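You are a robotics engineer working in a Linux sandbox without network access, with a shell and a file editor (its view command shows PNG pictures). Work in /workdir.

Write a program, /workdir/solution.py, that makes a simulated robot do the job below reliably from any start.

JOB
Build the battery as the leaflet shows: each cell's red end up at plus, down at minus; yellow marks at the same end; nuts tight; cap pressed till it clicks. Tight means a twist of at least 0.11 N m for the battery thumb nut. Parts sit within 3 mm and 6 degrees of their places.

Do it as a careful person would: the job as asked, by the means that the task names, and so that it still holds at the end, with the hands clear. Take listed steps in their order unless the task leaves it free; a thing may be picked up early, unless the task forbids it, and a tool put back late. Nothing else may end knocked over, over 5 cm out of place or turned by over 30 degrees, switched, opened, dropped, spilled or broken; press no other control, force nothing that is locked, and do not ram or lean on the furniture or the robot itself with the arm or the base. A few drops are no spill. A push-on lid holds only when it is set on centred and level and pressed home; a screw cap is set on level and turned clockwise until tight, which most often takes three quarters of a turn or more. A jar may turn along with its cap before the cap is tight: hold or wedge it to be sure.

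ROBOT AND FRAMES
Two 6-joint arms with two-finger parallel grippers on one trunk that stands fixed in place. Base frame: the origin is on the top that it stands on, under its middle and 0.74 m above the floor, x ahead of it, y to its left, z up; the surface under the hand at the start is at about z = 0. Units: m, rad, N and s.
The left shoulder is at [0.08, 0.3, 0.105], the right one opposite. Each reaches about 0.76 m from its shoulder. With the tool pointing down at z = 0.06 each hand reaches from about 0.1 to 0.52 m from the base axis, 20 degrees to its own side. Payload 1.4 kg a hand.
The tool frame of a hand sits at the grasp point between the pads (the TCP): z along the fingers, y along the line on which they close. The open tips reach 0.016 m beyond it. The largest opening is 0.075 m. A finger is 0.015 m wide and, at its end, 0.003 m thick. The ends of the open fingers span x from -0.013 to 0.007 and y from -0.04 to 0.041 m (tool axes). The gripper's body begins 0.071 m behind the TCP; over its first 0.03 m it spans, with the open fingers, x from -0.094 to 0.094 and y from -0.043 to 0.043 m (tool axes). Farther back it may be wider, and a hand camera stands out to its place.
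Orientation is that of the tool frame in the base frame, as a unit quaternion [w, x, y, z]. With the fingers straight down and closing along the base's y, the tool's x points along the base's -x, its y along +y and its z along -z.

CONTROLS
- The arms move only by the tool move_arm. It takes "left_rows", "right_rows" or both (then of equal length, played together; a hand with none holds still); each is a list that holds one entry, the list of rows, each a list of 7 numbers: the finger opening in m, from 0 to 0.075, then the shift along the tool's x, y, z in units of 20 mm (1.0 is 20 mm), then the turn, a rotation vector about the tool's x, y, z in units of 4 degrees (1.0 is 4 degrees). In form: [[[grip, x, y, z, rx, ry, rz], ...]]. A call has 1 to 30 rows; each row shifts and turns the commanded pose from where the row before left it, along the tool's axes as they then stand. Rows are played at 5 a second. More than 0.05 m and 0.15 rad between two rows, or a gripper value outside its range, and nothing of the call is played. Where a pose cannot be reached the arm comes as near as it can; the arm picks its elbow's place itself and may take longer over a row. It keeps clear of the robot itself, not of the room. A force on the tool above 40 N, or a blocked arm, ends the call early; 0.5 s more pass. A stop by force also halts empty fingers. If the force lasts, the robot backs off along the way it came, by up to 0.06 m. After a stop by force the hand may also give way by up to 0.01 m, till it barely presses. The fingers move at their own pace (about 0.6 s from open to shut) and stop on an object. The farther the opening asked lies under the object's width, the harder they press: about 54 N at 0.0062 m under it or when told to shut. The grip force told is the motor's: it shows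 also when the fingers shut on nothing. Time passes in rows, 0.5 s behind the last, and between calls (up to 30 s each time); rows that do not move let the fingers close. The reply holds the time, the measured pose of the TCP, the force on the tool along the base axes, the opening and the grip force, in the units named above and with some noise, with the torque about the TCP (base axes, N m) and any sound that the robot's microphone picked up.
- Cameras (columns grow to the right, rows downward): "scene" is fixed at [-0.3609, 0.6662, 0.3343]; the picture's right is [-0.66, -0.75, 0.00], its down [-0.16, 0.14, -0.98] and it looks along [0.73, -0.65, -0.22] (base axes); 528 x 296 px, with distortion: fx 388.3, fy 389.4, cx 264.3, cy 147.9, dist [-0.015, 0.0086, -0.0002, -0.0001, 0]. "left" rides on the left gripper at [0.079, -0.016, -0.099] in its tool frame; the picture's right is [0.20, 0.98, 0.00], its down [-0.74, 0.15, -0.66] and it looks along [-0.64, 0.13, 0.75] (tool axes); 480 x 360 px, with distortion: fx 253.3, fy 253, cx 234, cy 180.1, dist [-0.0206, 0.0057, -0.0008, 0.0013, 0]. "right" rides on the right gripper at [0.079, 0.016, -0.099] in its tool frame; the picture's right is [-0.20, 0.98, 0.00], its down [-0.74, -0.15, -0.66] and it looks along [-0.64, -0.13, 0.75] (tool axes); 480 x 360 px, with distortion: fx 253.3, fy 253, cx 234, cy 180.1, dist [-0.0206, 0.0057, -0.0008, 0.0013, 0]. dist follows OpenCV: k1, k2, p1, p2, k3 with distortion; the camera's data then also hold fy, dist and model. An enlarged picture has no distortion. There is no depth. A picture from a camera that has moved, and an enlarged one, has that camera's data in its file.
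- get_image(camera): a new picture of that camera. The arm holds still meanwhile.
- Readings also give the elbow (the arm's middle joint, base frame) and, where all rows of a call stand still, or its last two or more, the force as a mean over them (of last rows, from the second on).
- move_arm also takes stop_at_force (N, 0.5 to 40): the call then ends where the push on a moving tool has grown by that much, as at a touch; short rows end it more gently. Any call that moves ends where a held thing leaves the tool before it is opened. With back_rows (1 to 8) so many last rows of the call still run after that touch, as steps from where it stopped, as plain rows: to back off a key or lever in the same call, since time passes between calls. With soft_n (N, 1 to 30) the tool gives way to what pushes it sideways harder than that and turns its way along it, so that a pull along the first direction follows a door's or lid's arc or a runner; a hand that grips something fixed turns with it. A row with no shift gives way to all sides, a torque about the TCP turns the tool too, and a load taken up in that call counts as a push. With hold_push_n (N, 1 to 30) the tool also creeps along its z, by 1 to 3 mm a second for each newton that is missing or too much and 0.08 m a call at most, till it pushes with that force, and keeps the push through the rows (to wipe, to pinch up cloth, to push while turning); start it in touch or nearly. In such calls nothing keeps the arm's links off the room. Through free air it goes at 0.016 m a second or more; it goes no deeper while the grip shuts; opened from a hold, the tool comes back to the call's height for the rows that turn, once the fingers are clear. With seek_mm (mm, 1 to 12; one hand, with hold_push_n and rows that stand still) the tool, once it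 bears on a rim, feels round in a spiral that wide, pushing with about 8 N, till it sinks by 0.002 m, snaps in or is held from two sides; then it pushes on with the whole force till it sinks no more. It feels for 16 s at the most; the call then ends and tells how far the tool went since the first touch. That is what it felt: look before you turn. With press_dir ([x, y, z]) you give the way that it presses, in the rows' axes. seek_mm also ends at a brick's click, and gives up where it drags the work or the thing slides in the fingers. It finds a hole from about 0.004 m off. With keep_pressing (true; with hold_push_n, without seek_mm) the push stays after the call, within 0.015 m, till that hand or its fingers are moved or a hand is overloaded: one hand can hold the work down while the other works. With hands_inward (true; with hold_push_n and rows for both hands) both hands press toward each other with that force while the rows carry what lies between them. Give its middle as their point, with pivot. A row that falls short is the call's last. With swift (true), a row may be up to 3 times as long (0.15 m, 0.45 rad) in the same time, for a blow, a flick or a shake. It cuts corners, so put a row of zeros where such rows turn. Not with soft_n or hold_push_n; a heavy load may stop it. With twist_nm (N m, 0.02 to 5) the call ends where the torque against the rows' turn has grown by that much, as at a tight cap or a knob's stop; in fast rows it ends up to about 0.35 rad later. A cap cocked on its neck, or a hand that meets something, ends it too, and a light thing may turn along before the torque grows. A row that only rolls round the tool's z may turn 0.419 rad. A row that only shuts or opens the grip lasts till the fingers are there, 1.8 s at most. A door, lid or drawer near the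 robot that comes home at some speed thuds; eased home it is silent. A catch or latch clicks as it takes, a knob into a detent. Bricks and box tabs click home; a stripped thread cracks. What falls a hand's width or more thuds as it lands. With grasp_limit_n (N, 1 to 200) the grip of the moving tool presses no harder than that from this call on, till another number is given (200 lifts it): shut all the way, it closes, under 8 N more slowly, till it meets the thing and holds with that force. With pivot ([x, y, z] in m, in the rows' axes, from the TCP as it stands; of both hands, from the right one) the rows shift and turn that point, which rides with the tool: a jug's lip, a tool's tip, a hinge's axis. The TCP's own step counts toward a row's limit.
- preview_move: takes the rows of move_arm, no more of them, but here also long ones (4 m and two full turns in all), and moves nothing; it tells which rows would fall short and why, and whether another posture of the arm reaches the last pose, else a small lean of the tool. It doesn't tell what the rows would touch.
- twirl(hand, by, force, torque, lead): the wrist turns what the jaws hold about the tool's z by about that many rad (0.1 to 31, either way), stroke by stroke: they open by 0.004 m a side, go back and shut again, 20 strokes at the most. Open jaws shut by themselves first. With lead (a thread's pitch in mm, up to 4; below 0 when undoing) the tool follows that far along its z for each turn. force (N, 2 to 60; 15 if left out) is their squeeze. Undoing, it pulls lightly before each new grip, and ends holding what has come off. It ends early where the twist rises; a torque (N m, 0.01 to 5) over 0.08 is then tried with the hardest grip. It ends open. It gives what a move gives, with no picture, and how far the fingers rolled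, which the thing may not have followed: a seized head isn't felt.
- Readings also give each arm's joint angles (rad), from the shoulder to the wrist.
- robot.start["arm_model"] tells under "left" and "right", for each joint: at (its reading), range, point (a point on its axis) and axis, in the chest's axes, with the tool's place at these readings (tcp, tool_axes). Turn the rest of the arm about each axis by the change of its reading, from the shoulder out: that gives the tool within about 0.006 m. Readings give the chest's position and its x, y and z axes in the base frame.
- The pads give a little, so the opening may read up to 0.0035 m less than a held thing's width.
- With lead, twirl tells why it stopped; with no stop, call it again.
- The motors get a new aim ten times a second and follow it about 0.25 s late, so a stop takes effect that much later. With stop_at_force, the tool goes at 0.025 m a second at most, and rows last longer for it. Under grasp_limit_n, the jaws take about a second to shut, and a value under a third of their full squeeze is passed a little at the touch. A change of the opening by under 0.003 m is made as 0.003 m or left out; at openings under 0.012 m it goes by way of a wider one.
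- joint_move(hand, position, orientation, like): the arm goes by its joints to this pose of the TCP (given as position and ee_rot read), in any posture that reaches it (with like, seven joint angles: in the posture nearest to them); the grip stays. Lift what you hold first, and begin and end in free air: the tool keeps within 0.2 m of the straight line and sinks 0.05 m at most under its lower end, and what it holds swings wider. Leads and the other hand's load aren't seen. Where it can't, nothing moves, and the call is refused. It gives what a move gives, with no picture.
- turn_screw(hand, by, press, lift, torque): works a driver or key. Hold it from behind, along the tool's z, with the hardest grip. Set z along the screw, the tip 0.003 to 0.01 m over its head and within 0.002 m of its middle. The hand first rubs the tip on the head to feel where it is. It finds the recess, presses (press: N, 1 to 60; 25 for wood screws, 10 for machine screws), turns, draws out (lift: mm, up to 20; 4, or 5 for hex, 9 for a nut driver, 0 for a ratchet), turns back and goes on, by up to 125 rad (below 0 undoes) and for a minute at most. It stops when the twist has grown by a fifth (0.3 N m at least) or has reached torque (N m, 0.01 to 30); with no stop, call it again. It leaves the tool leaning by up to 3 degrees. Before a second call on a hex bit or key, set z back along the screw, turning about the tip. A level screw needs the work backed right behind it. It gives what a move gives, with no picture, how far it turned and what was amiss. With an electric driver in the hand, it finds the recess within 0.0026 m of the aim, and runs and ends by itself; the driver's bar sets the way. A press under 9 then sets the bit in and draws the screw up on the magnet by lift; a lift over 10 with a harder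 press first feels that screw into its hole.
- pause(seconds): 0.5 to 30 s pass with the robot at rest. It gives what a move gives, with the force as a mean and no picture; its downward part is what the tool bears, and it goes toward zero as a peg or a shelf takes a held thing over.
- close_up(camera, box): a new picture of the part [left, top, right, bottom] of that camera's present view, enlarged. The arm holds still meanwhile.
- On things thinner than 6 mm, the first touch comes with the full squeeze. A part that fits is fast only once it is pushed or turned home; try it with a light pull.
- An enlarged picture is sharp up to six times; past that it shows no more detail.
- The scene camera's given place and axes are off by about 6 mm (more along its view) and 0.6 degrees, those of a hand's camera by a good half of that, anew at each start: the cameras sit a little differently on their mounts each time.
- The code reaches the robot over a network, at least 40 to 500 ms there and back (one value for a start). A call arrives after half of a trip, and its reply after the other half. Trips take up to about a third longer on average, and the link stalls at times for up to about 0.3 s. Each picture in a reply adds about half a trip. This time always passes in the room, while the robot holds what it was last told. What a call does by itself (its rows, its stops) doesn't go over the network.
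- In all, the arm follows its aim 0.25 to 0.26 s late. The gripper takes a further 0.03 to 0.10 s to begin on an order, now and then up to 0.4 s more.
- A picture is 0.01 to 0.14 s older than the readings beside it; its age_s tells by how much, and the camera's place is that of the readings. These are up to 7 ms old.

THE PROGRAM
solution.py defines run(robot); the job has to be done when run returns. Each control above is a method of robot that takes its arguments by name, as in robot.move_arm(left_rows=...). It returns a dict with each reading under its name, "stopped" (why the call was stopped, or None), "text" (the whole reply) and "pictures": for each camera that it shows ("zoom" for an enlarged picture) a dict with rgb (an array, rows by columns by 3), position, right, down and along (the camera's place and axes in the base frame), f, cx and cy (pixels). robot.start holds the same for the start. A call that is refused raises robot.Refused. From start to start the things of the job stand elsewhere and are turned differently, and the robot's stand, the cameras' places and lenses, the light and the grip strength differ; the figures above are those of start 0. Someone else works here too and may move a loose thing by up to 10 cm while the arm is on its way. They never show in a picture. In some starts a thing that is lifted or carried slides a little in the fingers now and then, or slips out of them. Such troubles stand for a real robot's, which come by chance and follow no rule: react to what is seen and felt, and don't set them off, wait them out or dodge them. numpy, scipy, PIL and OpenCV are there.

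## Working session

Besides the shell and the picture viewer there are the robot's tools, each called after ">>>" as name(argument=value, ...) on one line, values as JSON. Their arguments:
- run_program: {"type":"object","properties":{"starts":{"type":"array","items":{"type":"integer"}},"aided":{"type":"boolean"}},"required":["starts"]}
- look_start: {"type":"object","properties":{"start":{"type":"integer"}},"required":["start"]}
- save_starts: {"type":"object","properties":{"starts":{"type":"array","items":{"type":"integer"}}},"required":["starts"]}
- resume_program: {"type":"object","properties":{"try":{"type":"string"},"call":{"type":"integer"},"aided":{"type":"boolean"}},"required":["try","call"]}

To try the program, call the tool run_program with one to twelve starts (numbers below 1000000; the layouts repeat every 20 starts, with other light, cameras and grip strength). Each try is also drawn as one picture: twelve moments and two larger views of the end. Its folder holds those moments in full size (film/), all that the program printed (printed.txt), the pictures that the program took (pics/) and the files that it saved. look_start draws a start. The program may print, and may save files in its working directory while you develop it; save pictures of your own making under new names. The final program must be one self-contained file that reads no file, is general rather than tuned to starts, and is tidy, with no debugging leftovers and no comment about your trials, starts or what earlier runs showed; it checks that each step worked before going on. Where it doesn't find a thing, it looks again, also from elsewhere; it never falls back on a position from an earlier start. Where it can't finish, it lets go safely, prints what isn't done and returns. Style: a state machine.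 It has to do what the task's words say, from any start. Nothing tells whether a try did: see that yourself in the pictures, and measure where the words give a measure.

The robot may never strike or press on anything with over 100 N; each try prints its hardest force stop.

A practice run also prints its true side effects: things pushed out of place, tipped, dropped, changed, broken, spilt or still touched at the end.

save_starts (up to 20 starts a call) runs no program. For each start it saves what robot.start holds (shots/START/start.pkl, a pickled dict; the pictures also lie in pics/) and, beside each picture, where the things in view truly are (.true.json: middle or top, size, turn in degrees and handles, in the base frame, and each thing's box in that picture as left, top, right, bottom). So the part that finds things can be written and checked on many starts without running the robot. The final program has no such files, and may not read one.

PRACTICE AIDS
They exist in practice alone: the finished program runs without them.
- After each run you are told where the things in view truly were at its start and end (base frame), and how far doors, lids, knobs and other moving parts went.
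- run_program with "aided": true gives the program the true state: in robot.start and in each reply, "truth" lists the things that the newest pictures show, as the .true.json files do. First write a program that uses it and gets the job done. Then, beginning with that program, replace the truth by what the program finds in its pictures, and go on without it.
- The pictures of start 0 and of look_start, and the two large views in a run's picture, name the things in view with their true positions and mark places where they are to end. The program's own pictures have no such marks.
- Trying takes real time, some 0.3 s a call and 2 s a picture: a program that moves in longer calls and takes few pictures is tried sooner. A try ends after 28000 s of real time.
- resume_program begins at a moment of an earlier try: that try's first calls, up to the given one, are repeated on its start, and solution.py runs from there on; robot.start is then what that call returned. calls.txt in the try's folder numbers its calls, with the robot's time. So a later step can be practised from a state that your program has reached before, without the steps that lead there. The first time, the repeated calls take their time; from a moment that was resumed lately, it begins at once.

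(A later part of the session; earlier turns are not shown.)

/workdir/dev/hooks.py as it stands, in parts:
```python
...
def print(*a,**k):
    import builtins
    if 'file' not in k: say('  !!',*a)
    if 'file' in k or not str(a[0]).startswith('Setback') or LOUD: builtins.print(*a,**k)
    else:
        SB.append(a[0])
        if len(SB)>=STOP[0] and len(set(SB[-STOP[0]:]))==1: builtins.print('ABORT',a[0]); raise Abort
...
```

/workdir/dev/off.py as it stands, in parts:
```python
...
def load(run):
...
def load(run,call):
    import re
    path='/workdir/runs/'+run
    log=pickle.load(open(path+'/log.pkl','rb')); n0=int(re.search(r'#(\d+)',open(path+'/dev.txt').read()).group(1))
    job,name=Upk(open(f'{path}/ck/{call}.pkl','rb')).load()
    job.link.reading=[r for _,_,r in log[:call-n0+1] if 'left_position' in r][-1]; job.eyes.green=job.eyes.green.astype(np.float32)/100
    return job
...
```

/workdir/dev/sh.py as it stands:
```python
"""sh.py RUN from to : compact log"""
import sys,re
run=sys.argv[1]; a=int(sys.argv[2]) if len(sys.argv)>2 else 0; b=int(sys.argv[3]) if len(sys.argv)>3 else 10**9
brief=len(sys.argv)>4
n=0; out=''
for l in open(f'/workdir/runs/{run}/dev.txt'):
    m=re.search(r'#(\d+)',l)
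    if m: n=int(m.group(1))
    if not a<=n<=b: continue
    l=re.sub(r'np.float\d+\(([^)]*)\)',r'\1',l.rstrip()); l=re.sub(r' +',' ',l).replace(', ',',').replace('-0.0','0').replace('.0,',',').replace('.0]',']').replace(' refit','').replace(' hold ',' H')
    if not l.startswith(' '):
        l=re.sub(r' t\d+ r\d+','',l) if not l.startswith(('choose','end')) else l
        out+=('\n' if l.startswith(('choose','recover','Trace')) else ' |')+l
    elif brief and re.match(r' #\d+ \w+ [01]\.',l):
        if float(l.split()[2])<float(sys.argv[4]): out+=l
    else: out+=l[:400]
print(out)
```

```bash
cd /workdir; cat src/s4_arm.py
```

```text
# ---------------------------------------------------------------------------------------------
# The arms: kinematics, calibration and plain moves

JOINTS = [0, 1, 3, 4, 5, 6]
LINK_MASSES = np.array([1.47, 0.98, 0.47, 0.4, 0.7])
RAISED = np.array([-0.5, 1.8, 1.5, math.pi / 2, 0])
ROW_UNITS = np.r_[[0.02] * 3, [4 * DEG] * 3]
STIFFNESS = 1100
JOINT_STIFFNESS = np.array([80, 80, 80, 10, 10, 10])
SPIRAL_PITCH = 0.8 * MM

# What the calibration estimates for each arm, and how far each value is expected from zero.
OFFSETS, FLEX, PLAY, BASE, MOUNT = slice(0, 6), slice(6, 12), slice(12, 18), slice(18, 24), slice(24, 30)
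ERROR_SPREAD = np.r_[np.array([2, 1, 1, 3.5, 2, 2]) * DEG, np.array([0.001, 0.15, 0.3, 0.4, 0.7, 0.001]) * DEG,
                     np.array([0.12, 0.03, 0.05, 0.05, 0.05, 0.05]) * DEG, spread((10, 8, 6), 1), spread(4, 0.4)]
PLAY_WIDTH = 0.15 * DEG


class Arm:
    """One arm.  Its poses are true ones: the readings with the calibrated errors taken out."""

    def __init__(self, link, side):
        self.link, self.side = link, side
        start = link.reading
        model, chest = start['arm_model'][side], np.array(start['chest position'])
        self.rest = np.array(model['at'])[JOINTS]
        self.limits = np.array(model['range'])[JOINTS]
        self.points = np.array(model['point'])[JOINTS] + chest
        self.axes = unit(np.array(model['axis'])[JOINTS])
        self.tool = frame_of_axes(*model['tool_axes'], np.array(model['tcp']) + chest)
        tool, self.upright_points, axes = (a[0] for a in self.chain([0, 0, 0, 0, math.pi / 2, 0]))
        self.signs = np.sign([axes[0, 2], axes[4, 0], axes[5, 2]])
        self.wrist = np.r_[self.upright_points[5, :2], self.upright_points[4, 2]] - tool[:3, 3]
        self.wrist_length = self.upright_points[4, 2] - self.upright_points[3, 2]
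        self.foot = self.points[0] * (1, 1, 0)
        picture = start['pictures'][side]
        self.lens = picture['f'], np.array([picture['cx'], picture['cy']]), np.array(picture['rgb'].shape[1::-1])
        camera = frame_of_axes(picture['right'], picture['down'], picture['along'], picture['position'])
        self.mount = inverse(self.read_pose) @ camera
        self.errors = np.zeros(len(ERROR_SPREAD))
        self.tint = np.zeros(3, np.float32)
        self.grip = FULL_GAP
        self.trailing = self.joints
        self.home = np.r_[self.joints[0], RAISED]
        self.held = self.hold = self.first_hold = self.width = None
        self.barred = []

    @property
    def read_pose(self):
        w, x, y, z = self.link.reading[self.side + '_ee_rot']
        return frame(self.link.reading[self.side + '_position'], Rotation.from_quat([x, y, z, w]).as_rotvec())

    @property
    def joints(self):
        return np.array(self.link.reading[self.side + '_joint angles'])[JOINTS]

    @property
    def gap(self):
        return self.link.reading[self.side + '_finger_gap']

    @property
    def twist(self):
        """The torque against a clockwise turn, with the joints' friction in it."""
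        return self.link.reading[self.side + '_torque'][2]

    @property
    def slack(self):
        """Where each joint stands in its play, from -1 to 1."""
        return (self.joints - self.trailing) / PLAY_WIDTH

    @property
    def pose(self):
        return self.error(self.joints, self.slack) @ self.read_pose

    @property
    def camera(self):
        """The camera's pose in the tool frame."""
        return nudged(self.mount, self.errors[MOUNT])

    @property
    def holds_askew(self):
        """Whether the fingers close at a slant to the faces of what they hold."""
        x, y, z = np.abs(self.hold[1, :3])
        return max(max(x, y) if self.held.kind.symmetry else math.hypot(x, y), z) < math.cos(6 * DEG)

    def note_reading(self):
        self.trailing = np.clip(self.trailing, self.joints - PLAY_WIDTH, self.joints + PLAY_WIDTH)
        if self.held:
            self.held.pose = self.pose @ self.hold

    def chain(self, joints):
        """Tool poses, joint points and joint axes for rows of joint angles."""
        joints = np.atleast_2d(joints)
        turns = frame(turn=(joints - self.rest)[..., None] * self.axes)
        turns[..., :3, 3] = self.points - (turns[..., :3, :3] @ self.points[..., None])[..., 0]
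        pose = np.tile(np.eye(4), (len(joints), 1, 1))
        points, axes = [], []
        for k in range(6):
            points.append(apply(pose, self.points[k]))
            axes.append(pose[:, :3, :3] @ self.axes[k])
            pose = pose @ turns[:, k]
        return pose @ self.tool, np.stack(points, 1), np.stack(axes, 1)

    def nominal_joints(self, poses):
        """Joint angles for read poses, and the angle left to the nearest limit (below 0: no reach)."""
        upright = self.upright_points
        wrist = apply(poses, self.wrist) - self.foot
        swing = np.arctan2(wrist[:, 1], wrist[:, 0])
        turn = (spin(-swing) @ poses)[:, :3, :3]
        pitch = np.arctan2(turn[:, 0, 2], turn[:, 2, 2]) % (2 * math.pi)
        side = -np.arcsin(np.clip(turn[:, 1, 2], -1, 1))
        roll = np.arctan2(turn[:, 1, 0], turn[:, 1, 1])
        out = length(wrist[:, :2]) - self.wrist_length * np.sin(pitch) - (upright[1, 0] - upright[0, 0])
        up = wrist[:, 2] - self.wrist_length * np.cos(pitch) - upright[1, 2]
        upper, fore = length(upright[2] - upright[1]), upright[3] - upright[2]
        cosine = (out ** 2 + up ** 2 - upper ** 2 - fore @ fore) / (2 * upper * length(fore))
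        bend = np.arccos(np.clip(cosine, -1, 1))
        shoulder = np.arctan2(out, up) - np.arctan2(length(fore) * np.sin(bend), upper + length(fore) * cosine)
        elbow = bend - math.atan2(fore[0], fore[2])
        joints = np.c_[self.signs[0] * swing, shoulder, elbow, pitch - shoulder - elbow,
                       math.pi / 2 + self.signs[1] * side, self.signs[2] * roll]
        room = np.minimum(joints - self.limits[:, 0], self.limits[:, 1] - joints).min(1)
        return joints, np.minimum(room, bend - 0.3)

    def error(self, joints, slack=0.0, errors=None):
        """What carries the read tool pose to the true one: joint offsets, sag, play and the stand's lean."""
        errors = self.errors if errors is None else errors
        tool, points, axes = self.chain(joints)
        centres = np.stack([points[:, 1:3].mean(1), points[:, 2:4].mean(1), points[:, 3:5].mean(1),
                            points[:, 5], apply(tool, (-0.044, 0, -0.09))], 1)
        weights = -9.8 * LINK_MASSES * (np.arange(1, 6) >= np.arange(6)[:, None])
        levers = np.cross(centres[:, None] - points[:, :, None], EZ)
        load = np.einsum('njlk,njk,jl->nj', levers, axes, weights)
        true = self.chain(joints + errors[OFFSETS] + errors[FLEX] * load + errors[PLAY] * slack)[0]
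        result = nudged(frame(self.foot), errors[BASE]) @ frame(-self.foot) @ true @ inverse(tool)
        return result if np.ndim(joints) == 2 else result[0]

    def solve(self, poses):
        """Joint angles, room to the limits and the poses to command, for true poses."""
        poses = commands = np.reshape(poses, (-1, 4, 4))
        for _ in range(2):
            commands = inverse(self.error(self.nominal_joints(commands)[0])) @ poses
        return *self.nominal_joints(commands), commands

    def pushing(self, joints, push):
        """The poses to command so that the soft joints stay at their angles and the tool pushes straight down."""
        tool, points, axes = self.chain(joints)
        levers = np.cross(axes, tool[:, None, :3, 3] - points)[..., 2]
        return self.chain(joints - np.reshape(push, (-1, 1)) * levers / JOINT_STIFFNESS)[0]

    def spheres(self, joints):
        """True tool poses, and spheres along the upper arm, forearm and wrist."""
        tool, points, _ = self.chain(joints)
        error = self.error(np.atleast_2d(joints))
        centres = [points[:, a] + t * (points[:, a + 1] - points[:, a])
                   for a, stations in ((1, (0, 0.25, 0.5, 0.75, 1)), (2, (0.25, 0.5, 0.75, 1)), (3, (1,)))
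                   for t in stations]
        centres = np.stack(centres + [points[:, 5], apply(tool, self.wrist)], 1)
        return error @ tool, centres, np.array([0.05] * 5 + [0.045] * 4 + [0.05, 0.04, 0.04])

    def rows(self, start, end, step, turn):
        """Rows that shift and turn the commanded pose as from one pose straight to another."""
        way = change(start, end)
        count = max(1, math.ceil(length(way[:3]) / step), math.ceil(length(way[3:]) / turn))
        shifts = way[:3] @ frame(turn=np.outer(np.arange(count) / count, way[3:]))[:, :3, :3]
        return [[self.grip, *(np.r_[shift, way[3:]] / count / ROW_UNITS).tolist()] for shift in shifts]

    def still(self, count=1):
        return [[self.grip] + [0.0] * 6] * count

    def rows_through(self, poses):
        return [row for start, end in zip(poses, poses[1:]) for row in self.rows(start, end, 0.04, 0.149)]

    def shift_push(self, joints, start, end):
        """Changes the downward push of a tool that bears on something at these joint angles."""
        pushes = np.linspace(start, end, 1 + math.ceil(abs(end - start) / 8))
        self.move(self.rows_through(self.pushing(np.tile(joints, (len(pushes), 1)), pushes)))

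    def play(self, rows, **options):
        """Plays rows; gives the reason if they were stopped.  Poses that the robot shuns are barred."""
        goal = self.pose
        for row in rows:
            goal = nudged(goal, row[1:] * ROW_UNITS)
        for first in range(0, len(rows), 30):
            batch = {self.side + '_rows': [rows[first:first + 30]]}
            reply = self.link.call('move_arm', **batch, **options)
            if reply['stopped']:
                return reply['stopped']
            if 'out of reach' in reply['text'] and np.any(np.abs(change(self.pose, goal)) > spread(12, 8)):
                self.barred += [self.pose, goal]
                return 'kept from its goal'
        return None

    def move(self, rows):
        stopped = self.play(rows)
        if stopped:
            raise Setback(f'the {self.side} arm was {stopped}')

    def follow(self, path):
        """Moves along straight lines in joint space."""
        rows, last = [], self.read_pose
        for start, end in zip(path, path[1:]):
            count = 1 + int(np.abs(end - start).max() / 0.02)
            poses = self.chain(np.linspace(start, end, count + 1)[1:])[0]
            for pose, after in zip(poses, [*poses[1:], None]):
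                if after is None or np.any(length(change(last, after).reshape(2, 3)) > (0.04, 0.145)):
                    rows += self.rows(last, pose, 0.045, 0.148)
                    last = pose
            rows += self.still()
        self.move(rows)

    def glide(self, pose, step=0.01):
        """Moves the command in a straight line by what the tool lacks of a pose."""
        if self.solve(pose)[1][0] < 0:
            raise Setback(f'the {self.side} arm cannot reach far enough')
        self.move(self.rows(self.pose, pose, step, 0.08))

    def settle(self, pose, tolerance=1 * MM, tries=3):
        """Brings the tool to a pose in free air, as closely as friction allows."""
        for _ in range(tries):
            self.glide(pose)
            if length(self.pose[:3, 3] - pose[:3, 3]) < tolerance:
                return

    def steer(self, pose, stride=2 * MM, way=-EZ):
        """Goes on to a pose in free air by short steps; joints that keep moving take corrections best."""
        for _ in range(3 + int((pose - self.pose)[:3, 3] @ way / stride)):
            left = (pose - self.pose)[:3, 3] @ way
            if left < 0.7 * MM:
                return
            self.glide(shifted(pose, -max(left - stride, 0) * way))

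    def feel_round(self, reach):
        """Slides a part that bears on a rim round in a widening spiral; gives whether it has found its hole."""
        start, offset = self.pose, np.zeros(3)
        for radius in np.arange(1.5 * MM, reach, SPIRAL_PITCH):
            turns = np.linspace(0, 1, 21)[1:]
            ring = (radius + SPIRAL_PITCH * turns)[:, None] * spin(2 * math.pi * turns)[:, :3, 0]
            for arc in np.split(ring, 2):
                self.move(self.rows_through(shifted(start, np.r_[[offset], arc])))
                offset, moved = arc[-1], self.pose[:3, 3] - start[:3, 3]
                if moved[2] < -0.9 * MM:
                    self.glide(shifted(self.pose, (moved - offset) * (1, 1, 0)))
                    return True
        self.glide(shifted(self.pose, -offset))
        return False

    def sink(self, depth, force, beyond=0.0, reach=0.0):
        """Sinks by a depth and a little beyond, or till it presses with a force; gives the depth left.

        Where it is held up early, it feels round as far as the reach.
        """
        goal, spare, searches = self.pose[2, 3] - depth, force / STIFFNESS, 3 if reach else 0
        while depth + beyond > 0.5 * MM:
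            if spare > 0.8 * MM:
                stride = min(depth + beyond + 0.3 * MM, spare, 0.008)
                self.glide(shifted(self.pose, -stride * EZ), 2.5 * MM)
                spare -= stride
            elif searches and depth > 1.1 * MM:
                searches = searches - 1 if self.feel_round(reach) else 0
            else:
                break
            spare += depth - (self.pose[2, 3] - goal)
            depth = self.pose[2, 3] - goal
        return depth

    def rise(self, height):
        """Goes straight up by a height, or as far as the arm can."""
        heights = np.linspace(0, height, 12)
        room = self.solve(shifted(self.pose, np.outer(heights, EZ)))[1]
        reached = heights[np.argmin(np.r_[room[1:] > min(room[0], 0) - 2 * DEG, False])]
        self.play(self.rows(self.pose, shifted(self.pose, reached * EZ), 6 * MM, 1))

    def ease(self):
        """Takes back a downward push."""
        for _ in range(4):
            push = self.link.reading[self.side + '_contact_force'][2]
            if push < 3:
                return
            self.move(self.rows(self.pose, shifted(self.pose, (push - 1.5) / STIFFNESS * EZ), 0.01, 1) + self.still(2))

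    def set_grip(self, gap, **options):
        self.grip = float(np.clip(gap, 0, FULL_GAP))
        self.play(self.still(2), **options)


class Link:
    """The robot, with its latest readings."""

    def __init__(self, robot):
        self.robot, self.reading = robot, robot.start
        self.clicks = 0
        self.arms = [Arm(self, 'left'), Arm(self, 'right')]

    def call(self, control, **arguments):
        try:
            reply = getattr(self.robot, control)(**arguments)
        except self.robot.Refused as refusal:
            raise Setback(f'{control} was refused: {refusal}')
        self.clicks += any(sound in str(reply.get('heard')) for sound in ('click', 'snap'))
        if 'left_position' in reply:
            self.reading = reply
            for arm in self.arms:
                arm.note_reading()
        return reply


class Calibration:
    """Kalman filter over both arms' errors and the cradle's place, fed by sightings of the cradle."""

    def __init__(self, arms):
        self.arms = arms
        self.state = np.zeros(2 * len(ERROR_SPREAD) + 3)
        self.covariance = np.diag(np.r_[ERROR_SPREAD, ERROR_SPREAD, 1, 1, 1] ** 2)

    @staticmethod
    def cradle_pose(state):
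        return frame((state[-3], state[-2], 0), (0, 0, state[-1]))

    def forget_place(self, pose):
        """The cradle may have moved; the pose is where it seems to be now."""
        self.state[-3:] = *pose[:2, 3], heading(pose)
        self.covariance[-3:] = self.covariance[:, -3:] = 0
        self.covariance[-3:, -3:] = np.diag([0.1, 0.1, 0.3]) ** 2

    def update(self, view, fit):
        """Takes in one fit of the cradle, unless it disagrees with what is known."""
        arm = view.arm
        own = self.arms.index(arm) * len(ERROR_SPREAD) + np.arange(len(ERROR_SPREAD))

        def predict(state):
            errors = state[own]
            camera = arm.error(view.joints, view.slack, errors) @ view.read_pose @ nudged(arm.mount, errors[MOUNT])
            return change(fit.pivot, view.pose @ inverse(camera) @ self.cradle_pose(state) @ inverse(fit.pose) @ fit.pivot)

        state, slopes = self.state, np.zeros((6, len(self.state)))
        for _ in range(3):
            miss = predict(state)
            for index in (*own, -3, -2, -1):
                slopes[:, index] = (predict(state + 1e-5 * (np.arange(len(state)) == index % len(state))) - miss) / 1e-5
            jitter = slopes[:, own[MOUNT]] * spread(0.3, 0.1)
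            scatter = slopes @ self.covariance @ slopes.T + 2 * fit.covariance + jitter @ jitter.T
            gain = self.covariance @ slopes.T @ np.linalg.inv(scatter)
            surprise = slopes @ (state - self.state) - miss
            state = self.state + gain @ surprise
        if surprise @ np.linalg.solve(scatter, surprise) > 40:
            return False
        self.state, self.covariance = state, self.covariance - gain @ scatter @ gain.T
        for arm, errors in zip(self.arms, state[:-3].reshape(2, -1)):
            arm.errors = errors
        return True
```

```bash
cd /workdir; cat src/s5_room.py
```

```text
# ---------------------------------------------------------------------------------------------
# The room: what stands where, and how to move without touching it

HORIZON = 0.08
CLUTTER_TOP = 0.105
JOINT_WEIGHTS = np.array([1.5, 1.5, 1.2, 0.7, 0.7, 0.5])
JOINT_MARGIN = 2.5 * DEG
MAST = np.array([(0, 0, 0.02, 0.044), (0, 0, 0.07, 0.034),
                 *[(0.02 - z / 4, 0, z, 0.024) for z in np.arange(0.11, 0.5, 0.03)]])
DOWN = frame(turn=(0, math.pi, 0))


class Room:
    def __init__(self, arms):
        self.arms = arms
        self.things = []
        self.screens = []
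        self.doubt = 0.05

    def of_kind(self, *kinds):
        return [thing for thing in self.things if thing.kind in kinds]

    def besides(self, *things):
        return [thing for thing in self.things + self.screens if thing not in things]

    def landing(self, eye, ray):
        """Where a ray meets the top of a plate, a tray's floor or the table."""
        for thing in sorted(self.of_kind(COVER, HOLDER, KIT_TRAY, CELL_TRAY), key=lambda thing: -thing.middle[2]):
            level = TRAY_FLOOR if thing.kind in (KIT_TRAY, CELL_TRAY) else thing.middle[2] + thing.kind.middle[2]
            point = on_level(eye, ray, level)
            if np.all(np.abs(apply(inverse(thing.pose), point)[:2]) < thing.kind.high[:2]):
                return point
        return on_level(eye, ray)

    def rim_beside(self, thing):
        """The direction of the tray's rim if a cell stands close to it, where a socket may wedge it."""
        for tray in self.of_kind(CELL_TRAY):
            inset = tray.kind.high[:2] - np.abs(apply(inverse(tray.pose), thing.middle)[:2])
            if thing.kind is CELL and abs(thing.pose[2, 2]) > 0.9 and 0 < inset.min() < 0.026:
                return tray.pose[:3, inset.argmax()]
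        return None

    def clearance(self, centres, radii, skip=(), floor=True):
        """Least distance from the table and the things, for each of several sets of spheres."""
        shape = centres.shape[:2]
        points, radii = centres.reshape(-1, 3), np.broadcast_to(radii, shape).ravel()
        bottoms = points[:, 2] - radii
        gaps = np.minimum(bottoms if floor else np.inf + bottoms, HORIZON)
        low = np.flatnonzero(bottoms < CLUTTER_TOP + 0.03)
        low_points, low_radii = points[low], radii[low]
        for thing in self.besides(*skip):
            if thing in self.screens:
                gaps = np.minimum(gaps, thing.distance(points) - radii - 0.005)
            else:
                reach = length(thing.kind.high - thing.kind.middle) + 0.03
                near = low[((low_points - thing.middle) ** 2).sum(1) < (reach + low_radii) ** 2]
                gaps[near] = np.minimum(gaps[near], thing.distance(points[near]) - radii[near])
        return gaps.reshape(shape).min(1)

    def other(self, arm):
        return self.arms[arm is self.arms[0]]

    def robot_clearance(self, arm, tools, centres, radii, parked=False):
        """Least distance of an arm from the mast, its own foot and axis, and the other arm, as it is or parked."""
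        other = self.other(arm)
        tool, its_centres, its_radii = other.spheres(other.home if parked else other.joints)
        fixed = np.vstack([MAST, np.c_[its_centres[0], its_radii],
                           np.c_[apply(tool[0], HAND_BULK[:, :3]), HAND_BULK[:, 3]],
                           *[np.r_[each.foot + (-0.02, 0, 0.045), 0.085] for each in self.arms]])
        hand = apply(tools, HAND_BULK[:, :3])
        moving = np.concatenate([hand, centres[:, 3:]], axis=1)
        gaps = length(moving[:, :, None] - fixed[:, :3]) - fixed[:, 3] - np.r_[HAND_BULK[:, 3], radii[3:]][:, None]
        own = length(hand[:, :, None] - centres[:, None, :3]) - HAND_BULK[:, 3:] - 0.035
        barred = [2 * length(hand - apply(pose, HAND_BULK[:, :3])).max(1) - 0.07 for pose in arm.barred]
        off_axis = length((centres[:, -1] - arm.foot)[:, :2]) - 0.04
        return np.min([gaps.min((1, 2)), own.min((1, 2)), off_axis, *barred], axis=0)

    def arm_clearance(self, arm, joints, skip=()):
        """Least distances of an arm with its load from the things and from the robot, its lowest point, its place."""
        tools, centres, radii = arm.spheres(joints)
        spheres = hand_spheres(arm.gap)
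        if arm.held:
            load = apply(arm.hold, arm.held.kind.hull)
            spheres = np.r_[spheres, np.c_[load, np.zeros(len(load))]]
        hand = apply(tools, spheres[:, :3])
        gaps = np.c_[np.minimum(self.clearance(hand, spheres[:, 3], [arm.held, *skip]),
                                self.clearance(centres[:, 1:], radii[1:], [arm.held])),
                     self.robot_clearance(arm, tools, centres, radii)]
        return gaps, (hand[..., 2] - spheres[:, 3]).min(1), tools[:, :3, 3]

    def is_roomy(self, gaps):
        return (gaps > (0.015 + self.doubt, 0.02)).all(1)

    def route(self, arm, goal, ceiling):
        """Joint waypoints that keep clear of things and, away from both ends, above the ceiling."""
        ends = np.array([arm.joints, goal])
        end_gaps, end_lows, end_places = self.arm_clearance(arm, ends)

        def is_clear(joints):
            gaps, lows, places = self.arm_clearance(arm, joints)
            away = places[:, None] - end_places
            wanted = np.minimum((end_gaps - 0.002 + 0.25 * length(away)[..., None]).min(1), (0.01 + self.doubt, 0.015))
            height = np.minimum((end_lows - 0.02 + length(away[..., :2])).min(1), ceiling)
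            return (gaps >= wanted).all(1) & (lows >= height)

        def line_is_clear(start, end):
            count = 2 + int(np.abs((end - start) * JOINT_WEIGHTS).max() / 0.03)
            return is_clear(np.linspace(start, end, count)).all()

        if line_is_clear(*ends):
            return list(ends)
        shares = np.clip(RANDOM.uniform(-0.5, 1.5, (400, 1)), 0, 1)
        nodes = ends[0] + shares * (ends[1] - ends[0]) + RANDOM.normal(size=(400, 6)) * RANDOM.uniform(0.05, 0.5, (400, 1))
        nodes = np.clip(nodes, arm.limits[:, 0] + JOINT_MARGIN, arm.limits[:, 1] - JOINT_MARGIN)
        nodes = nodes[(np.abs(nodes[:, 4] - math.pi / 2) < 1.3) & (nodes[:, 2] < 2.6)]
        gaps, lows, _ = self.arm_clearance(arm, nodes)
        nodes = np.r_[ends, nodes[self.is_roomy(gaps) & (lows > ceiling + 0.01)][:90]]
        costs = length((nodes[:, None] - nodes) * JOINT_WEIGHTS) + 0.2
        checked = {}
        for _ in range(400):
            distances, previous = dijkstra(costs, indices=1, return_predecessors=True)
            if np.isinf(distances[0]):
                break
            path = [0]
            while path[-1] != 1:
                path.append(previous[path[-1]])
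            for edge in zip(path, path[1:]):
                if edge not in checked:
                    checked[edge] = line_is_clear(*nodes[list(edge)])
                if not checked[edge]:
                    costs[edge] = costs[edge[::-1]] = np.inf
                    break
            else:
                return list(nodes[path])
        return None

    def travel(self, arm, goal):
        """Takes an arm to joint angles, high over the work if there is such a way."""
        path = self.route(arm, goal, CLUTTER_TOP) or self.route(arm, goal, 0.0)
        if not path:
            raise Setback(f'there is no free way for the {arm.side} arm')
        arm.follow(path)

    def park(self, arm):
        if np.abs(arm.joints - arm.home).max() > 0.05:
            self.travel(arm, arm.home)

    def give_way_to(self, arm):
        self.park(self.other(arm))


# ---------------------------------------------------------------------------------------------
# Looking for things

PARTS = {CELL: 6, HOLDER: 1, COVER: 1, BLOCK: 1, BAR: 2, CAP: 1, NUT: 2}
SURE = {CAP: 0.75, NUT: 0.45}
FLOOR_CELL = 0.004
FLOOR_GRID = np.stack(np.meshgrid(np.arange(-0.3, 1.1, FLOOR_CELL), np.arange(-1, 1, FLOOR_CELL), [0.0],
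                                  indexing='ij'), -1)[:, :, 0]


def match_on_floor(inner_map, outer_map, size, turns, open_behind=False):
    """Pose of the rectangle that best fills with the inner map and is bordered by the outer one."""
    half = int((length(np.array(size)) / 2 + 0.03) / FLOOR_CELL)
    offsets = np.stack(np.meshgrid(*[np.arange(-half, half + 1) * FLOOR_CELL] * 2, indexing='ij'), -1)
    best = -np.inf, None
    for turn in turns:
        local = offsets @ spin(turn)[:2, :2]
        over = (np.abs(local) - np.array(size) / 2).max(-1)
        inner = (over < 0) * np.where(over > -0.025, 1, 0.3)
        outer = (over > 0) & (over < 0.025) & ~(open_behind & (local[..., 0] > size[0] / 4))
        scores = sum(cv2.filter2D(image, -1, (mask / mask.sum()).astype(np.float32), borderType=cv2.BORDER_CONSTANT)
                     for image, mask in ((inner_map, inner), (outer_map, outer))) / 2
        cell = np.unravel_index(scores.argmax(), scores.shape)
        if scores[cell] > best[0]:
            best = scores[cell], frame(FLOOR_GRID[cell], (0, 0, turn))
    return best[1]


class Eyes:
    """Takes pictures with the hand cameras and keeps the room up to date."""

    def __init__(self, link, room):
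        self.link, self.room, self.arms = link, room, link.arms
        self.calibration = Calibration(self.arms)
        self.wide_views = []
        self.green = None
        self.mirages = []

    def shoot(self, arm, points=None):
        """A picture of the whole view, or enlarged round some points."""
        focal, centre, size = arm.lens
        width, middle = size[0], size / 2
        if points is not None:
            local = apply(inverse(arm.pose @ arm.camera), points)
            pixels = np.clip(focal * local[:, :2] / np.maximum(local[:, 2:], 0.02) + centre, 0, size)
            width = np.clip((np.ptp(pixels, axis=0) * size[0] / size).max() + 12, size[0] / 6, size[0])
            middle = (pixels.min(0) + pixels.max(0)) / 2
        box = math.ceil(width / 4) * 4 * size / size[0]
        corner = np.clip(middle - box / 2, 0, size - box).astype(int)
        reply = self.link.call('close_up', camera=arm.side, box=[int(v) for v in (*corner, *(corner + box))])
        view = View(arm, reply['pictures']['zoom'])
        if points is None:
            self.wide_views.append(view)
        return view

    def framed(self, arm, tools, points):
        """Share of the points that lie in the picture and clear of the fingers, for each tool pose."""
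        focal, centre, size = arm.lens
        in_tool = apply(inverse(tools), points)
        local = apply(inverse(arm.camera), in_tool)
        pixels = focal * local[..., :2] / np.maximum(local[..., 2:], 1e-3) + centre
        share = cast(arm.camera[:3, 3], in_tool.reshape(-1, 3), [(frame(), hand_hulls(arm.gap))])[0]
        return (np.all((pixels > 8) & (pixels < size - 8), axis=-1) & (share.reshape(len(tools), -1) > 1)).mean(1)

    def unhidden(self, eye, points, skip):
        bodies = [(thing.pose, thing.kind.bulk) for thing in self.room.besides(*skip)]
        return cast(eye, points, bodies)[0] > 0.97

    def viewpoints(self, arm, points, distances, count=3000):
        """Random postures, high over the work, from which the arm's camera sees the points."""
        focal, centre, size = arm.lens
        tilts = RANDOM.normal(size=(count, 3)) * (0.45, 0.45, 0)
        tools = frame(turn=tilts) @ spin(RANDOM.uniform(0, 2 * math.pi, count)) @ DOWN
        pixels = RANDOM.uniform((0.15, 0.1), (0.85, 0.5), (count, 2)) * size
        rays = unit(np.c_[(pixels - centre) / focal, np.ones(count)]) * RANDOM.uniform(*distances, (count, 1))
        tools[:, :3, 3] = points.mean(0) - (tools[:, :3, :3] @ apply(arm.camera, rays)[..., None])[..., 0]
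        tools = tools[tools[:, 2, 3] > CLUTTER_TOP + TIP_Z + self.room.doubt]
        joints, room, _ = arm.solve(tools)
        keep = (room > 2 * JOINT_MARGIN) & (np.abs(joints[:, 4] - math.pi / 2) < 1.1)
        if keep.any():
            gaps, lows, _ = self.room.arm_clearance(arm, joints[keep])
            keep[keep] = (self.room.is_roomy(gaps) & (lows > CLUTTER_TOP + self.room.doubt)
                          & (self.framed(arm, tools[keep], points) > 0.95))
        return joints[keep], apply(tools[keep], arm.camera[:3, 3])

    def look(self, points, skip=(), arms=None, near=0.3, avoid=(), wider=0.0):
        """An enlarged picture of some points; an arm moves if no camera sees them well.

        Avoid lists places of the camera that the new one should differ from.
        """
        arms = [arm for arm in arms or self.arms if not arm.held]
        middle = points.mean(0)

        def faults(eyes):
            sight = eyes - middle
            repeats = sum(unit(sight) @ unit(eye - middle) > math.cos(20 * DEG) for eye in avoid)
            return 12 * np.maximum(length(sight) - near, 0) + 10 * np.maximum(0.75 - unit(sight)[:, 2], 0) + 4 * repeats

        options = []
        for arm in arms:
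            eye = apply(arm.pose, arm.camera[:3, 3])
            if self.framed(arm, arm.pose[None], points)[0] > 0.95:
                options.append((faults(eye[None])[0], arm, None, eye))
        if not any(option[0] < 0.5 and self.unhidden(option[3], points, skip).mean() > 0.85 for option in options):
            for arm in arms:
                joints, eyes = self.viewpoints(arm, points, (0.16, max(near, length(middle - arm.foot))))
                costs = 0.5 + faults(eyes) + length((joints - arm.joints) * JOINT_WEIGHTS)
                options += [(costs[k], arm, joints[k], eyes[k]) for k in np.argsort(costs)[:25]]
        if not options:
            return None
        _, arm, joints, _ = min(options, key=lambda option: option[0] + 8 * (~self.unhidden(option[3], points, skip)).mean())
        if joints is not None:
            self.room.give_way_to(arm)
            self.room.travel(arm, joints)
        return self.shoot(arm, np.r_[points, around(middle, wider)])

    def floor_map(self, test, height=0.0, favour=1):
        """From above, from -1 to 1: how surely the points at a height show where a test of the picture holds."""
        votes, total = np.zeros((2, *FLOOR_GRID.shape[:2]), np.float32)
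        for view in self.wide_views:
            view.settle()
            match, seen = view.look_up(test(view), FLOOR_GRID + height * EZ)
            weight = seen * (0.3 * view.eye[2] / length(view.eye - FLOOR_GRID) ** 2) ** 2
            votes += weight * np.where(match, favour, -1)
            total += weight * np.where(match, favour, 1)
        return votes / (total + 5e-3)

    def map_fixtures(self):
        """Finds the leaflet, with the wall behind it, and the two trays."""
        green = self.green = self.floor_map(View.shows_table)
        beige = np.minimum(-green, 0.75 + 0.25 * self.floor_map(View.shows_tray))
        low = (self.floor_map(View.shows_table, 0.12) > 0.1) | (FLOOR_GRID[..., 0] < 0.15)
        tall = np.where(low, -1, -self.floor_map(View.shows_table, 0, 3)).astype(np.float32)
        printed = self.floor_map(View.shows_print, 0.06, 2)
        stand = match_on_floor(tall + 0.5 * printed, -0.6 * tall, (LEAFLET_DEPTH, 0.42),
                               np.arange(-60, 61, 2) * DEG, open_behind=True)
        self.room.screens = [Thing(LEAFLET, stand @ frame(-LEAFLET_DEPTH / 2 * EX, -LEAFLET_SLOPE * EY)),
                             Thing(WALL, stand @ frame(LEAFLET_DEPTH / 2 * EX))]
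        self.room.things = self.room.besides(*self.room.screens, *self.room.of_kind(KIT_TRAY, CELL_TRAY))
        for screen in self.room.screens:
            beige[screen.distance(FLOOR_GRID) < 0] = -1
        for kind in (KIT_TRAY, CELL_TRAY):
            tray = Thing(kind, match_on_floor(beige, green, 2 * kind.high[:2], np.arange(0, 180, 3) * DEG))
            beige[tray.distance(FLOOR_GRID) < 0.01] = -1
            self.room.things.append(tray)

    def recognise(self, view, kind, skip=()):
        """Things of a kind in a picture, leaving out the known ones and the leaflet's drawings."""
        known = self.room.besides(*skip)
        found = detect(view, kind, known, self.room.landing, self.room.doubt)
        solid = [thing for thing in known if thing.kind is not (CELL_TRAY if kind is CELL else KIT_TRAY)]
        return [thing for thing in found if not any(thing.overlaps(other) for other in solid)]

    def calibrate(self, arm, cradle, count):
        """Shows the cradle to an arm's camera from postures that differ as much as they can."""
        self.room.give_way_to(arm)
        visited, used = [arm.joints], 0
        for _ in range(2 * count):
            outline = apply(cradle.pose, CRADLE.corners)
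            joints, eyes = self.viewpoints(arm, outline, (0.2, max(0.35, length(cradle.middle - arm.foot))))
            if not len(joints):
                break
            novelty = length(joints[:, None] - np.array(visited)).min(1) - 0.25 * length(joints - arm.joints)
            best = next((k for k in np.argsort(-novelty) if unit(eyes[k] - cradle.middle)[2] > 0.45
                         and self.unhidden(eyes[k], outline, [cradle]).mean() > 0.8), 0)
            visited.append(joints[best])
            self.room.travel(arm, joints[best])
            view = self.shoot(arm, around(cradle.middle, 0.075 + 0.03 / (1 + used)))
            used += self.learn(view, cradle)
            self.shoot(arm)
            if used == count:
                return
        if used < count / 2:
            raise Setback(f'the {arm.side} camera has seen too little of the cradle')

    def learn(self, view, cradle):
        for sighted in detect(view, CRADLE, [], on_level, 0.05)[:1]:
            fit = Fit([sighted], [view], [], frame(sighted.middle), spread(15, 5), (1.5, 1, 0.6))
            if fit.support > 0.6 and self.calibration.update(view, fit):
                cradle.pose = self.calibration.cradle_pose(self.calibration.state)
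                return True
        return False

    def search_spots(self, focus):
        """Places on the table within reach, those nearest to the points of the focus first."""
        spots = FLOOR_GRID[::10, ::10].reshape(-1, 3) + 0.012 * EZ
        reach = np.min([length(spots - arm.foot) for arm in self.arms], axis=0)
        spots = spots[(reach > 0.08) & (reach < 0.7) & (spots[:, 0] > -0.1) & (length(spots) > 0.07)]
        for thing in self.room.besides(*self.room.of_kind(KIT_TRAY, CELL_TRAY)):
            spots = spots[thing.distance(spots) > 0]
        return spots[np.argsort(length(spots[:, None] - np.array(focus)).min(1))]

    def sweep(self, focus, size=0.035):
        """Pictures that cover the table bit by bit, starting at the focus, for things up to a size."""
        spots = self.search_spots(focus)
        while len(spots):
            view = self.look(around(spots[0], size), near=0.36, wider=3 * size)
            covered = np.arange(len(spots)) == 0
            if view:
                yield view
                seen = self.unhidden(view.eye, spots, []) & (length(spots - view.eye) < 0.5)
                for offset in around(np.zeros(3), 0.63 * size):
                    seen &= view.look_up(view.free, spots + offset)[1]
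                covered |= seen
            spots = spots[~covered]

    def refit_trays(self):
        for tray in self.room.of_kind(KIT_TRAY, CELL_TRAY):
            outline = apply(tray.pose, tray.kind.bulk[0].rim)
            views = sorted(self.wide_views, key=lambda view: -view.look_up(view.free, outline)[1].mean()
                           / length(view.eye - tray.middle))[:5]
            fit = Fit([tray], views, self.room.besides(tray), tray.pose, spread((15, 15, 0.2), (0.1, 0.1, 6)),
                      (12, 8, 5, 3, 2))
            if fit.support > 0.4:
                fit.accept()

    def lacking(self):
        return [kind for kind, count in PARTS.items() if len(self.room.of_kind(kind)) < count]

    def note_parts(self, view):
        """Adds the missing parts that a picture shows, once an enlarged one bears them out."""
        for kind in self.lacking():
            for sighted in self.recognise(view, kind):
                if kind not in self.lacking() or sum(sighted.overlaps(other) for other in self.mirages) > 1:
                    continue
                close = self.shoot(view.arm, around(sighted.middle, kind.radius + 0.01))
                found = self.recognise(close, kind)
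                if found and found[0].merit > SURE.get(kind, 0.55):
                    self.room.things.append(found[0])

    def search(self, focus, kinds, pictures=70):
        """Looks over the table, from the focus outward, till no part of the kinds is missing."""
        for number, view in enumerate(self.sweep(focus)):
            self.note_parts(view)
            if number == pictures or not set(kinds) & set(self.lacking()):
                return

    def refit(self, view, things, pivot, tight, loose):
        """Corrects the pose of a rigid group, with more leeway if that suits far better; gives the fit's support."""
        others = self.room.besides(*things)
        fit = Fit(things, [view], others, pivot, tight, (3, 2, 1.2, 0.8, 0.6))
        if fit.support < 0.75:
            wide = Fit(things, [view], others, pivot, loose, (8, 5, 3, 2, 1, 0.6))
            if wide.support > max(fit.support + 0.12, 0.65):
                fit = wide
        if fit.support < 0.4 or fit.count < 20:
            return 0.0
        fit.accept()
        return fit.support

    def forget(self, thing):
        self.room.things.remove(thing)
        self.mirages.append(thing)

    def track(self, arm, thing):
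        """Brings a loose thing's pose up to date from where the camera is; forgets it if it has gone."""
        view = self.shoot(arm, around(thing.middle, thing.kind.radius + 0.01))
        float_height = apply(thing.pose, thing.kind.hull)[:, 2].min() - self.room.landing(thing.middle, -EZ)[2]
        if abs(float_height) < 3 * MM:
            thing.pose = shifted(thing.pose, -float_height * EZ)
        support = self.refit(view, [thing], frame(thing.middle), spread((2.5, 2.5, 0.35), (0.7, 0.7, 4)),
                             spread((6, 6, 2), 10))
        if support > 0.7 or support > 0.5 and view.colour_score(thing.kind, thing.pose[None])[0] > 0.45:
            return
        self.forget(thing)
        self.note_parts(self.shoot(arm))
        raise Setback(f'the {thing.kind.name} is no longer where it was')

    def measure_hold(self, arm):
        """Measures how a thing sits between the fingers: as it was gripped, unless it has plainly slid."""
        thing = arm.held
        view = self.shoot(arm, around(thing.middle, thing.kind.radius + 0.005))
        others, pads = self.room.besides(thing), view.tool @ frame((TIP_Z - 6 * MM) * EZ)
        loose = spread((3, 1.5, 4), (1.5, 12, 1.5))
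        thing.pose = view.tool @ arm.first_hold
        fit = Fit([thing], [view], others, pads, spread((0.6, 1.5, 0.45), 0.8), (3, 2, 1.2, 0.8, 0.6))
        has_slid = length(fit.step[[0, 2]]) > 2 * MM
        if has_slid or fit.support < 0.75:
            slides = RANDOM.normal(size=(1500, 2, 3)) * spread((5, 0, 6), (0, 20, 0)).reshape(2, 3)
            poses = pads @ frame(slides[:, 0], slides[:, 1]) @ inverse(pads) @ thing.pose
            likely = poses[view.colour_score(thing.kind, poses, 1 * MM).argmax()]
            wide = max((Fit([Thing(thing.kind, pose)], [view], others, pads, loose, (6, 4, 3, 2, 1, 0.6))
                        for pose in (thing.pose, fit.pose, likely)), key=lambda fit: fit.support)
            if wide.support > max(fit.support + (-0.05 if has_slid else 0.12), 0.55):
                fit, arm.first_hold = wide, inverse(view.tool) @ wide.pose
        if fit.support > 0.3:
            arm.hold = inverse(view.tool) @ fit.pose
        arm.note_reading()
        return fit

    def ground_follows(self, before, thing, foot):
        """Whether the ground at a gripped thing's foot has gone with the hand since an earlier picture."""
        after = self.shoot(before.arm, around(foot, 0.04))
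        motion = after.tool @ inverse(before.tool)
        spots = foot + np.mgrid[-30:31, -30:31, :1].reshape(3, -1).T * MM
        shades, seen = before.look_up(before.rgb, spots)
        seen &= cast(before.eye, spots, [(thing.pose, thing.kind.bulk)])[0] > 1
        seen &= cast(after.eye, spots, [(motion @ thing.pose, thing.kind.bulk)])[0] > 1
        later, shown = after.look_up(after.rgb, np.stack([spots, apply(motion, spots)]))
        stayed, followed = np.abs(later - shades)[:, seen & shown.all(0)].sum((1, 2))
        return followed < 0.85 * stayed

    def gauge_hold(self, arm, drop):
        """Moves a held thing along the line of sight to where a touch has shown it to be, lower by a drop."""
        sight = arm.held.middle - apply(arm.pose, arm.camera[:3, 3])
        arm.hold = arm.first_hold = inverse(arm.pose) @ shifted(arm.held.pose, -sight * drop / sight[2])
        arm.note_reading()

    def track_build(self, view, build):
        """Brings the pose of the cradle, with all that is on it, up to date; gives whether it was made out."""
        cradle = build[0]
        level = frame(cradle.pose[:3, 3] * (1, 1, 0), heading(cradle.pose) * EZ) @ inverse(cradle.pose)
        for thing in build:
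            thing.pose = level @ thing.pose
        height, tilt = (0.15, 0.1) if view.arm.held and view.arm.held.kind in (HOLDER, COVER) else (0.8, 0.4)
        return self.refit(view, build, frame(cradle.middle), spread((2, 2, height), (tilt, tilt, 2)),
                          spread((8, 8, height), (tilt, tilt, 8))) > 0.5

    def follow_build(self, arm, build, axis, angle):
        """Like track_build, where the build may have gone along with a turn of the hand by up to an angle."""
        others = self.room.besides(*build)
        view = self.shoot(arm, apply(build[0].pose, CRADLE.corners))

        def support(motion):
            moved = [Thing(thing.kind, motion @ thing.pose) for thing in build]
            return Fit(moved, [view], others, frame(moved[0].middle), spread((4, 4, 1), (0.4, 0.4, 4)),
                       (4, 2, 1)).support

        motion = max(turned_about(axis, np.arange(0, angle + 3 * DEG, 7 * DEG)), key=support)
        for thing in build:
            thing.pose = motion @ thing.pose
        return self.track_build(view, build)

    def find_build(self, build):
        """Searches for the cradle, with all that is on it, round where it was."""
        cradle = build[0]
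        places = [(thing.kind, inverse(cradle.pose) @ thing.pose) for thing in build]
        whole = Kind('battery', [solid.placed(pose) for kind, pose in places for solid in kind.solids], [], by_top=True)
        whole.anchors = [(colour, apply(pose, spot), area) for kind, pose in places
                         for colour, spot, area in kind.anchors if kind is not NUT and pose[2, 2] > 0]
        for _, view in zip(range(12), self.sweep([cradle.middle], 0.09)):
            for found in detect(view, whole, self.room.besides(*build), on_level, self.room.doubt):
                motion = found.pose @ inverse(cradle.pose)
                for thing in build:
                    thing.pose = motion @ thing.pose
                return
        raise Setback('the cradle was not found again')
```

```bash
cd /workdir; cat tmp/g1.py; ls shots | head -30; python3 - <<'E'
import json,glob
for n in (7,10):
    for f in sorted(glob.glob(f'shots/{n}/pics/*.true.json')):
        d=json.load(open(f)); print(n,f,[t.get('name') for t in (d if isinstance(d,list) else d.get('things',[]))])
E
```

```text
import sys; sys.path.insert(0,'/workdir/dev')
from off import *
import json
def layout(n):
    T={}
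    for f in glob.glob(f'/workdir/shots/{n}/**/*.true.json',recursive=True):
        d=json.load(open(f))
        for t in (d if isinstance(d,list) else d.get('things',d.get('truth'))): T[t['name'],tuple(np.round(t['centre'],3))]=t
    link=Link(Fake(pickle.load(open(f'/workdir/shots/{n}/start.pkl','rb')))); room=Room(link.arms); eyes=Eyes(link,room); room.doubt=.005
    for t in T.values():
        if t['name'] not in TN: continue
        k=TN[t['name']]; R=spin(t['yaw']*DEG)
        if t.get('tilt',0)>60: R=R@frame(turn=(0,math.pi/2,0))
        room.things.append(Thing(k,frame(t['centre'])@R@frame(-k.middle)))
    if not room.of_kind(CRADLE): room.things.append(Thing(CRADLE,frame((.3,.12,0))))
    stand=frame((.53,-.03,0),(0,0,45*DEG)) if n in(16,18) else frame((.55,.1,0))
    room.screens=[Thing(LEAFLET, stand @ frame(-LEAFLET_DEPTH / 2 * EX, -LEAFLET_SLOPE * EY))]
    eyes.green=np.ones(FLOOR_GRID.shape[:2],np.float32)
    return link,room,eyes
if __name__=='__main__':
  print({k.name:len(g.poses) for k,g in GRIPS.items()})
  for n in map(int,sys.argv[1:]):
    link,room,eyes=layout(n); P=Planner(room,eyes); C=room.of_kind(CRADLE)[0].pose; s=f'{n}: '
    def go(t,pose,offs):
        global s
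        t0=time.time()
        try: w=P.plan(t,Place(C@pose,0,offs,8*DEG,(2*MM,))); s+=' '.join('%s%.0f'%(x.arm.side[0],180-lean(x.tool)/DEG) for x in w)
        except Setback: s+='NONE'
        s+=' (%.1f)|'%(time.time()-t0); t.pose=C@pose
    cells=room.of_kind(CELL)
    for t,p in zip(cells,POCKETS):
        go(t,frame(np.r_[p,17 if is_plus(p) else 87]*MM,(0 if is_plus(p) else math.pi,0,0)),[.02*EZ,.025*EZ+C[:3,1]*np.sign(p[1])*.02]); t.pose=shifted(t.pose,-.014*EZ)
    for k,p in ((HOLDER,(0,0,66)),(BAR,(-12.5,12.5,78)),(BAR,(-12.5,-12.5,78)),(BLOCK,(22,0,72)),(COVER,(0,0,80)),(NUT,(52,0,90)),(NUT,(-52,0,90)),(CAP,(22,0,90))):
        ts=[t for t in room.of_kind(k) if t.pose[2,3]<.03]
        if ts: s+=k.name.split()[-1]+' '; go(ts[0],frame(np.array(p)*MM),[((102-p[2]) if k in(HOLDER,COVER,NUT) else 12)*MM*EZ])
    print(s,flush=True)
0
1
10
11
12
13
14
15
16
17
18
19
2
3
4
5
6
7
8
9
7 shots/7/pics/000_left.true.json ['cell cradle', 'round cell', 'round cell', 'round cell', 'round cell', 'round cell', 'round cell', 'top holder', 'terminal block', 'battery cover', 'battery thumb nut', 'dust cap', 'cell tray', 'battery leaflet', 'battery kit tray']
7 shots/7/pics/000_right.true.json ['cell cradle', 'round cell', 'round cell', 'round cell', 'round cell', 'round cell', 'round cell', 'top holder', 'terminal block', 'battery cover', 'battery thumb nut', 'dust cap', 'cell tray', 'battery leaflet', 'battery kit tray']
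7 shots/7/pics/000_scene.true.json ['cell cradle', 'round cell', 'round cell', 'round cell', 'round cell', 'round cell', 'round cell', 'top holder', 'terminal block', 'battery cover', 'battery thumb nut', 'dust cap', 'cell tray', 'battery leaflet', 'battery kit tray']
10 shots/10/pics/000_left.true.json ['cell cradle', 'round cell', 'round cell', 'round cell', 'round cell', 'round cell', 'round cell', 'link bar', 'top holder', 'terminal block', 'battery cover', 'battery thumb nut', 'battery thumb nut', 'dust cap', 'cell tray', 'battery kit tray']
10 shots/10/pics/000_right.true.json ['cell cradle', 'round cell', 'round cell', 'round cell', 'round cell', 'round cell', 'round cell', 'link bar', 'top holder', 'terminal block', 'battery cover', 'battery thumb nut', 'battery thumb nut', 'dust cap', 'cell tray', 'battery kit tray']
10 shots/10/pics/000_scene.true.json ['cell cradle', 'round cell', 'round cell', 'round cell', 'round cell', 'round cell', 'round cell', 'link bar', 'top holder', 'terminal block', 'battery cover', 'battery thumb nut', 'battery thumb nut', 'dust cap', 'cell tray', 'battery kit tray']
```

```bash
cd /workdir; python3 dev/sh.py 059_start65 1288 1350 2>&1 | cut -c1-220 | head -90
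```

```text
choose_part #1288 t2087 r848 dust cap |bed_down #1288 #1293 cradle 0.94 n502 [0,0.4,-0.6] [0.2,0.2,0] #1297 move_arm {'grasp_limit_n': 3} {} #1299 move_arm {'grasp_limit_n': 200} {} #1301 cradle 0.74 n470 [-2.9,2.8,-6.6]
choose_part #1312 t2132 r893 dust cap |bed_down #1312 #1317 cradle 0.81 n341 [0.5,-3.3,0.1] [-0.2,-0.1,-1.1] wide #1323 move_arm {'grasp_limit_n': 3} {} #1325 move_arm {'grasp_limit_n': 200} {'stopped': 'stopped in row 1
choose_part #1334 t2165 r924 dust cap |tighten #1334 #1340 cradle 0.00 n452 [-1.5,-3.3,-0.2] [-0.2,0.1,0.6] wide !! Setback: the cradle is no longer where it was.
recover #1340
choose_part #1349 t2188 r934 dust cap |tighten #1349
```

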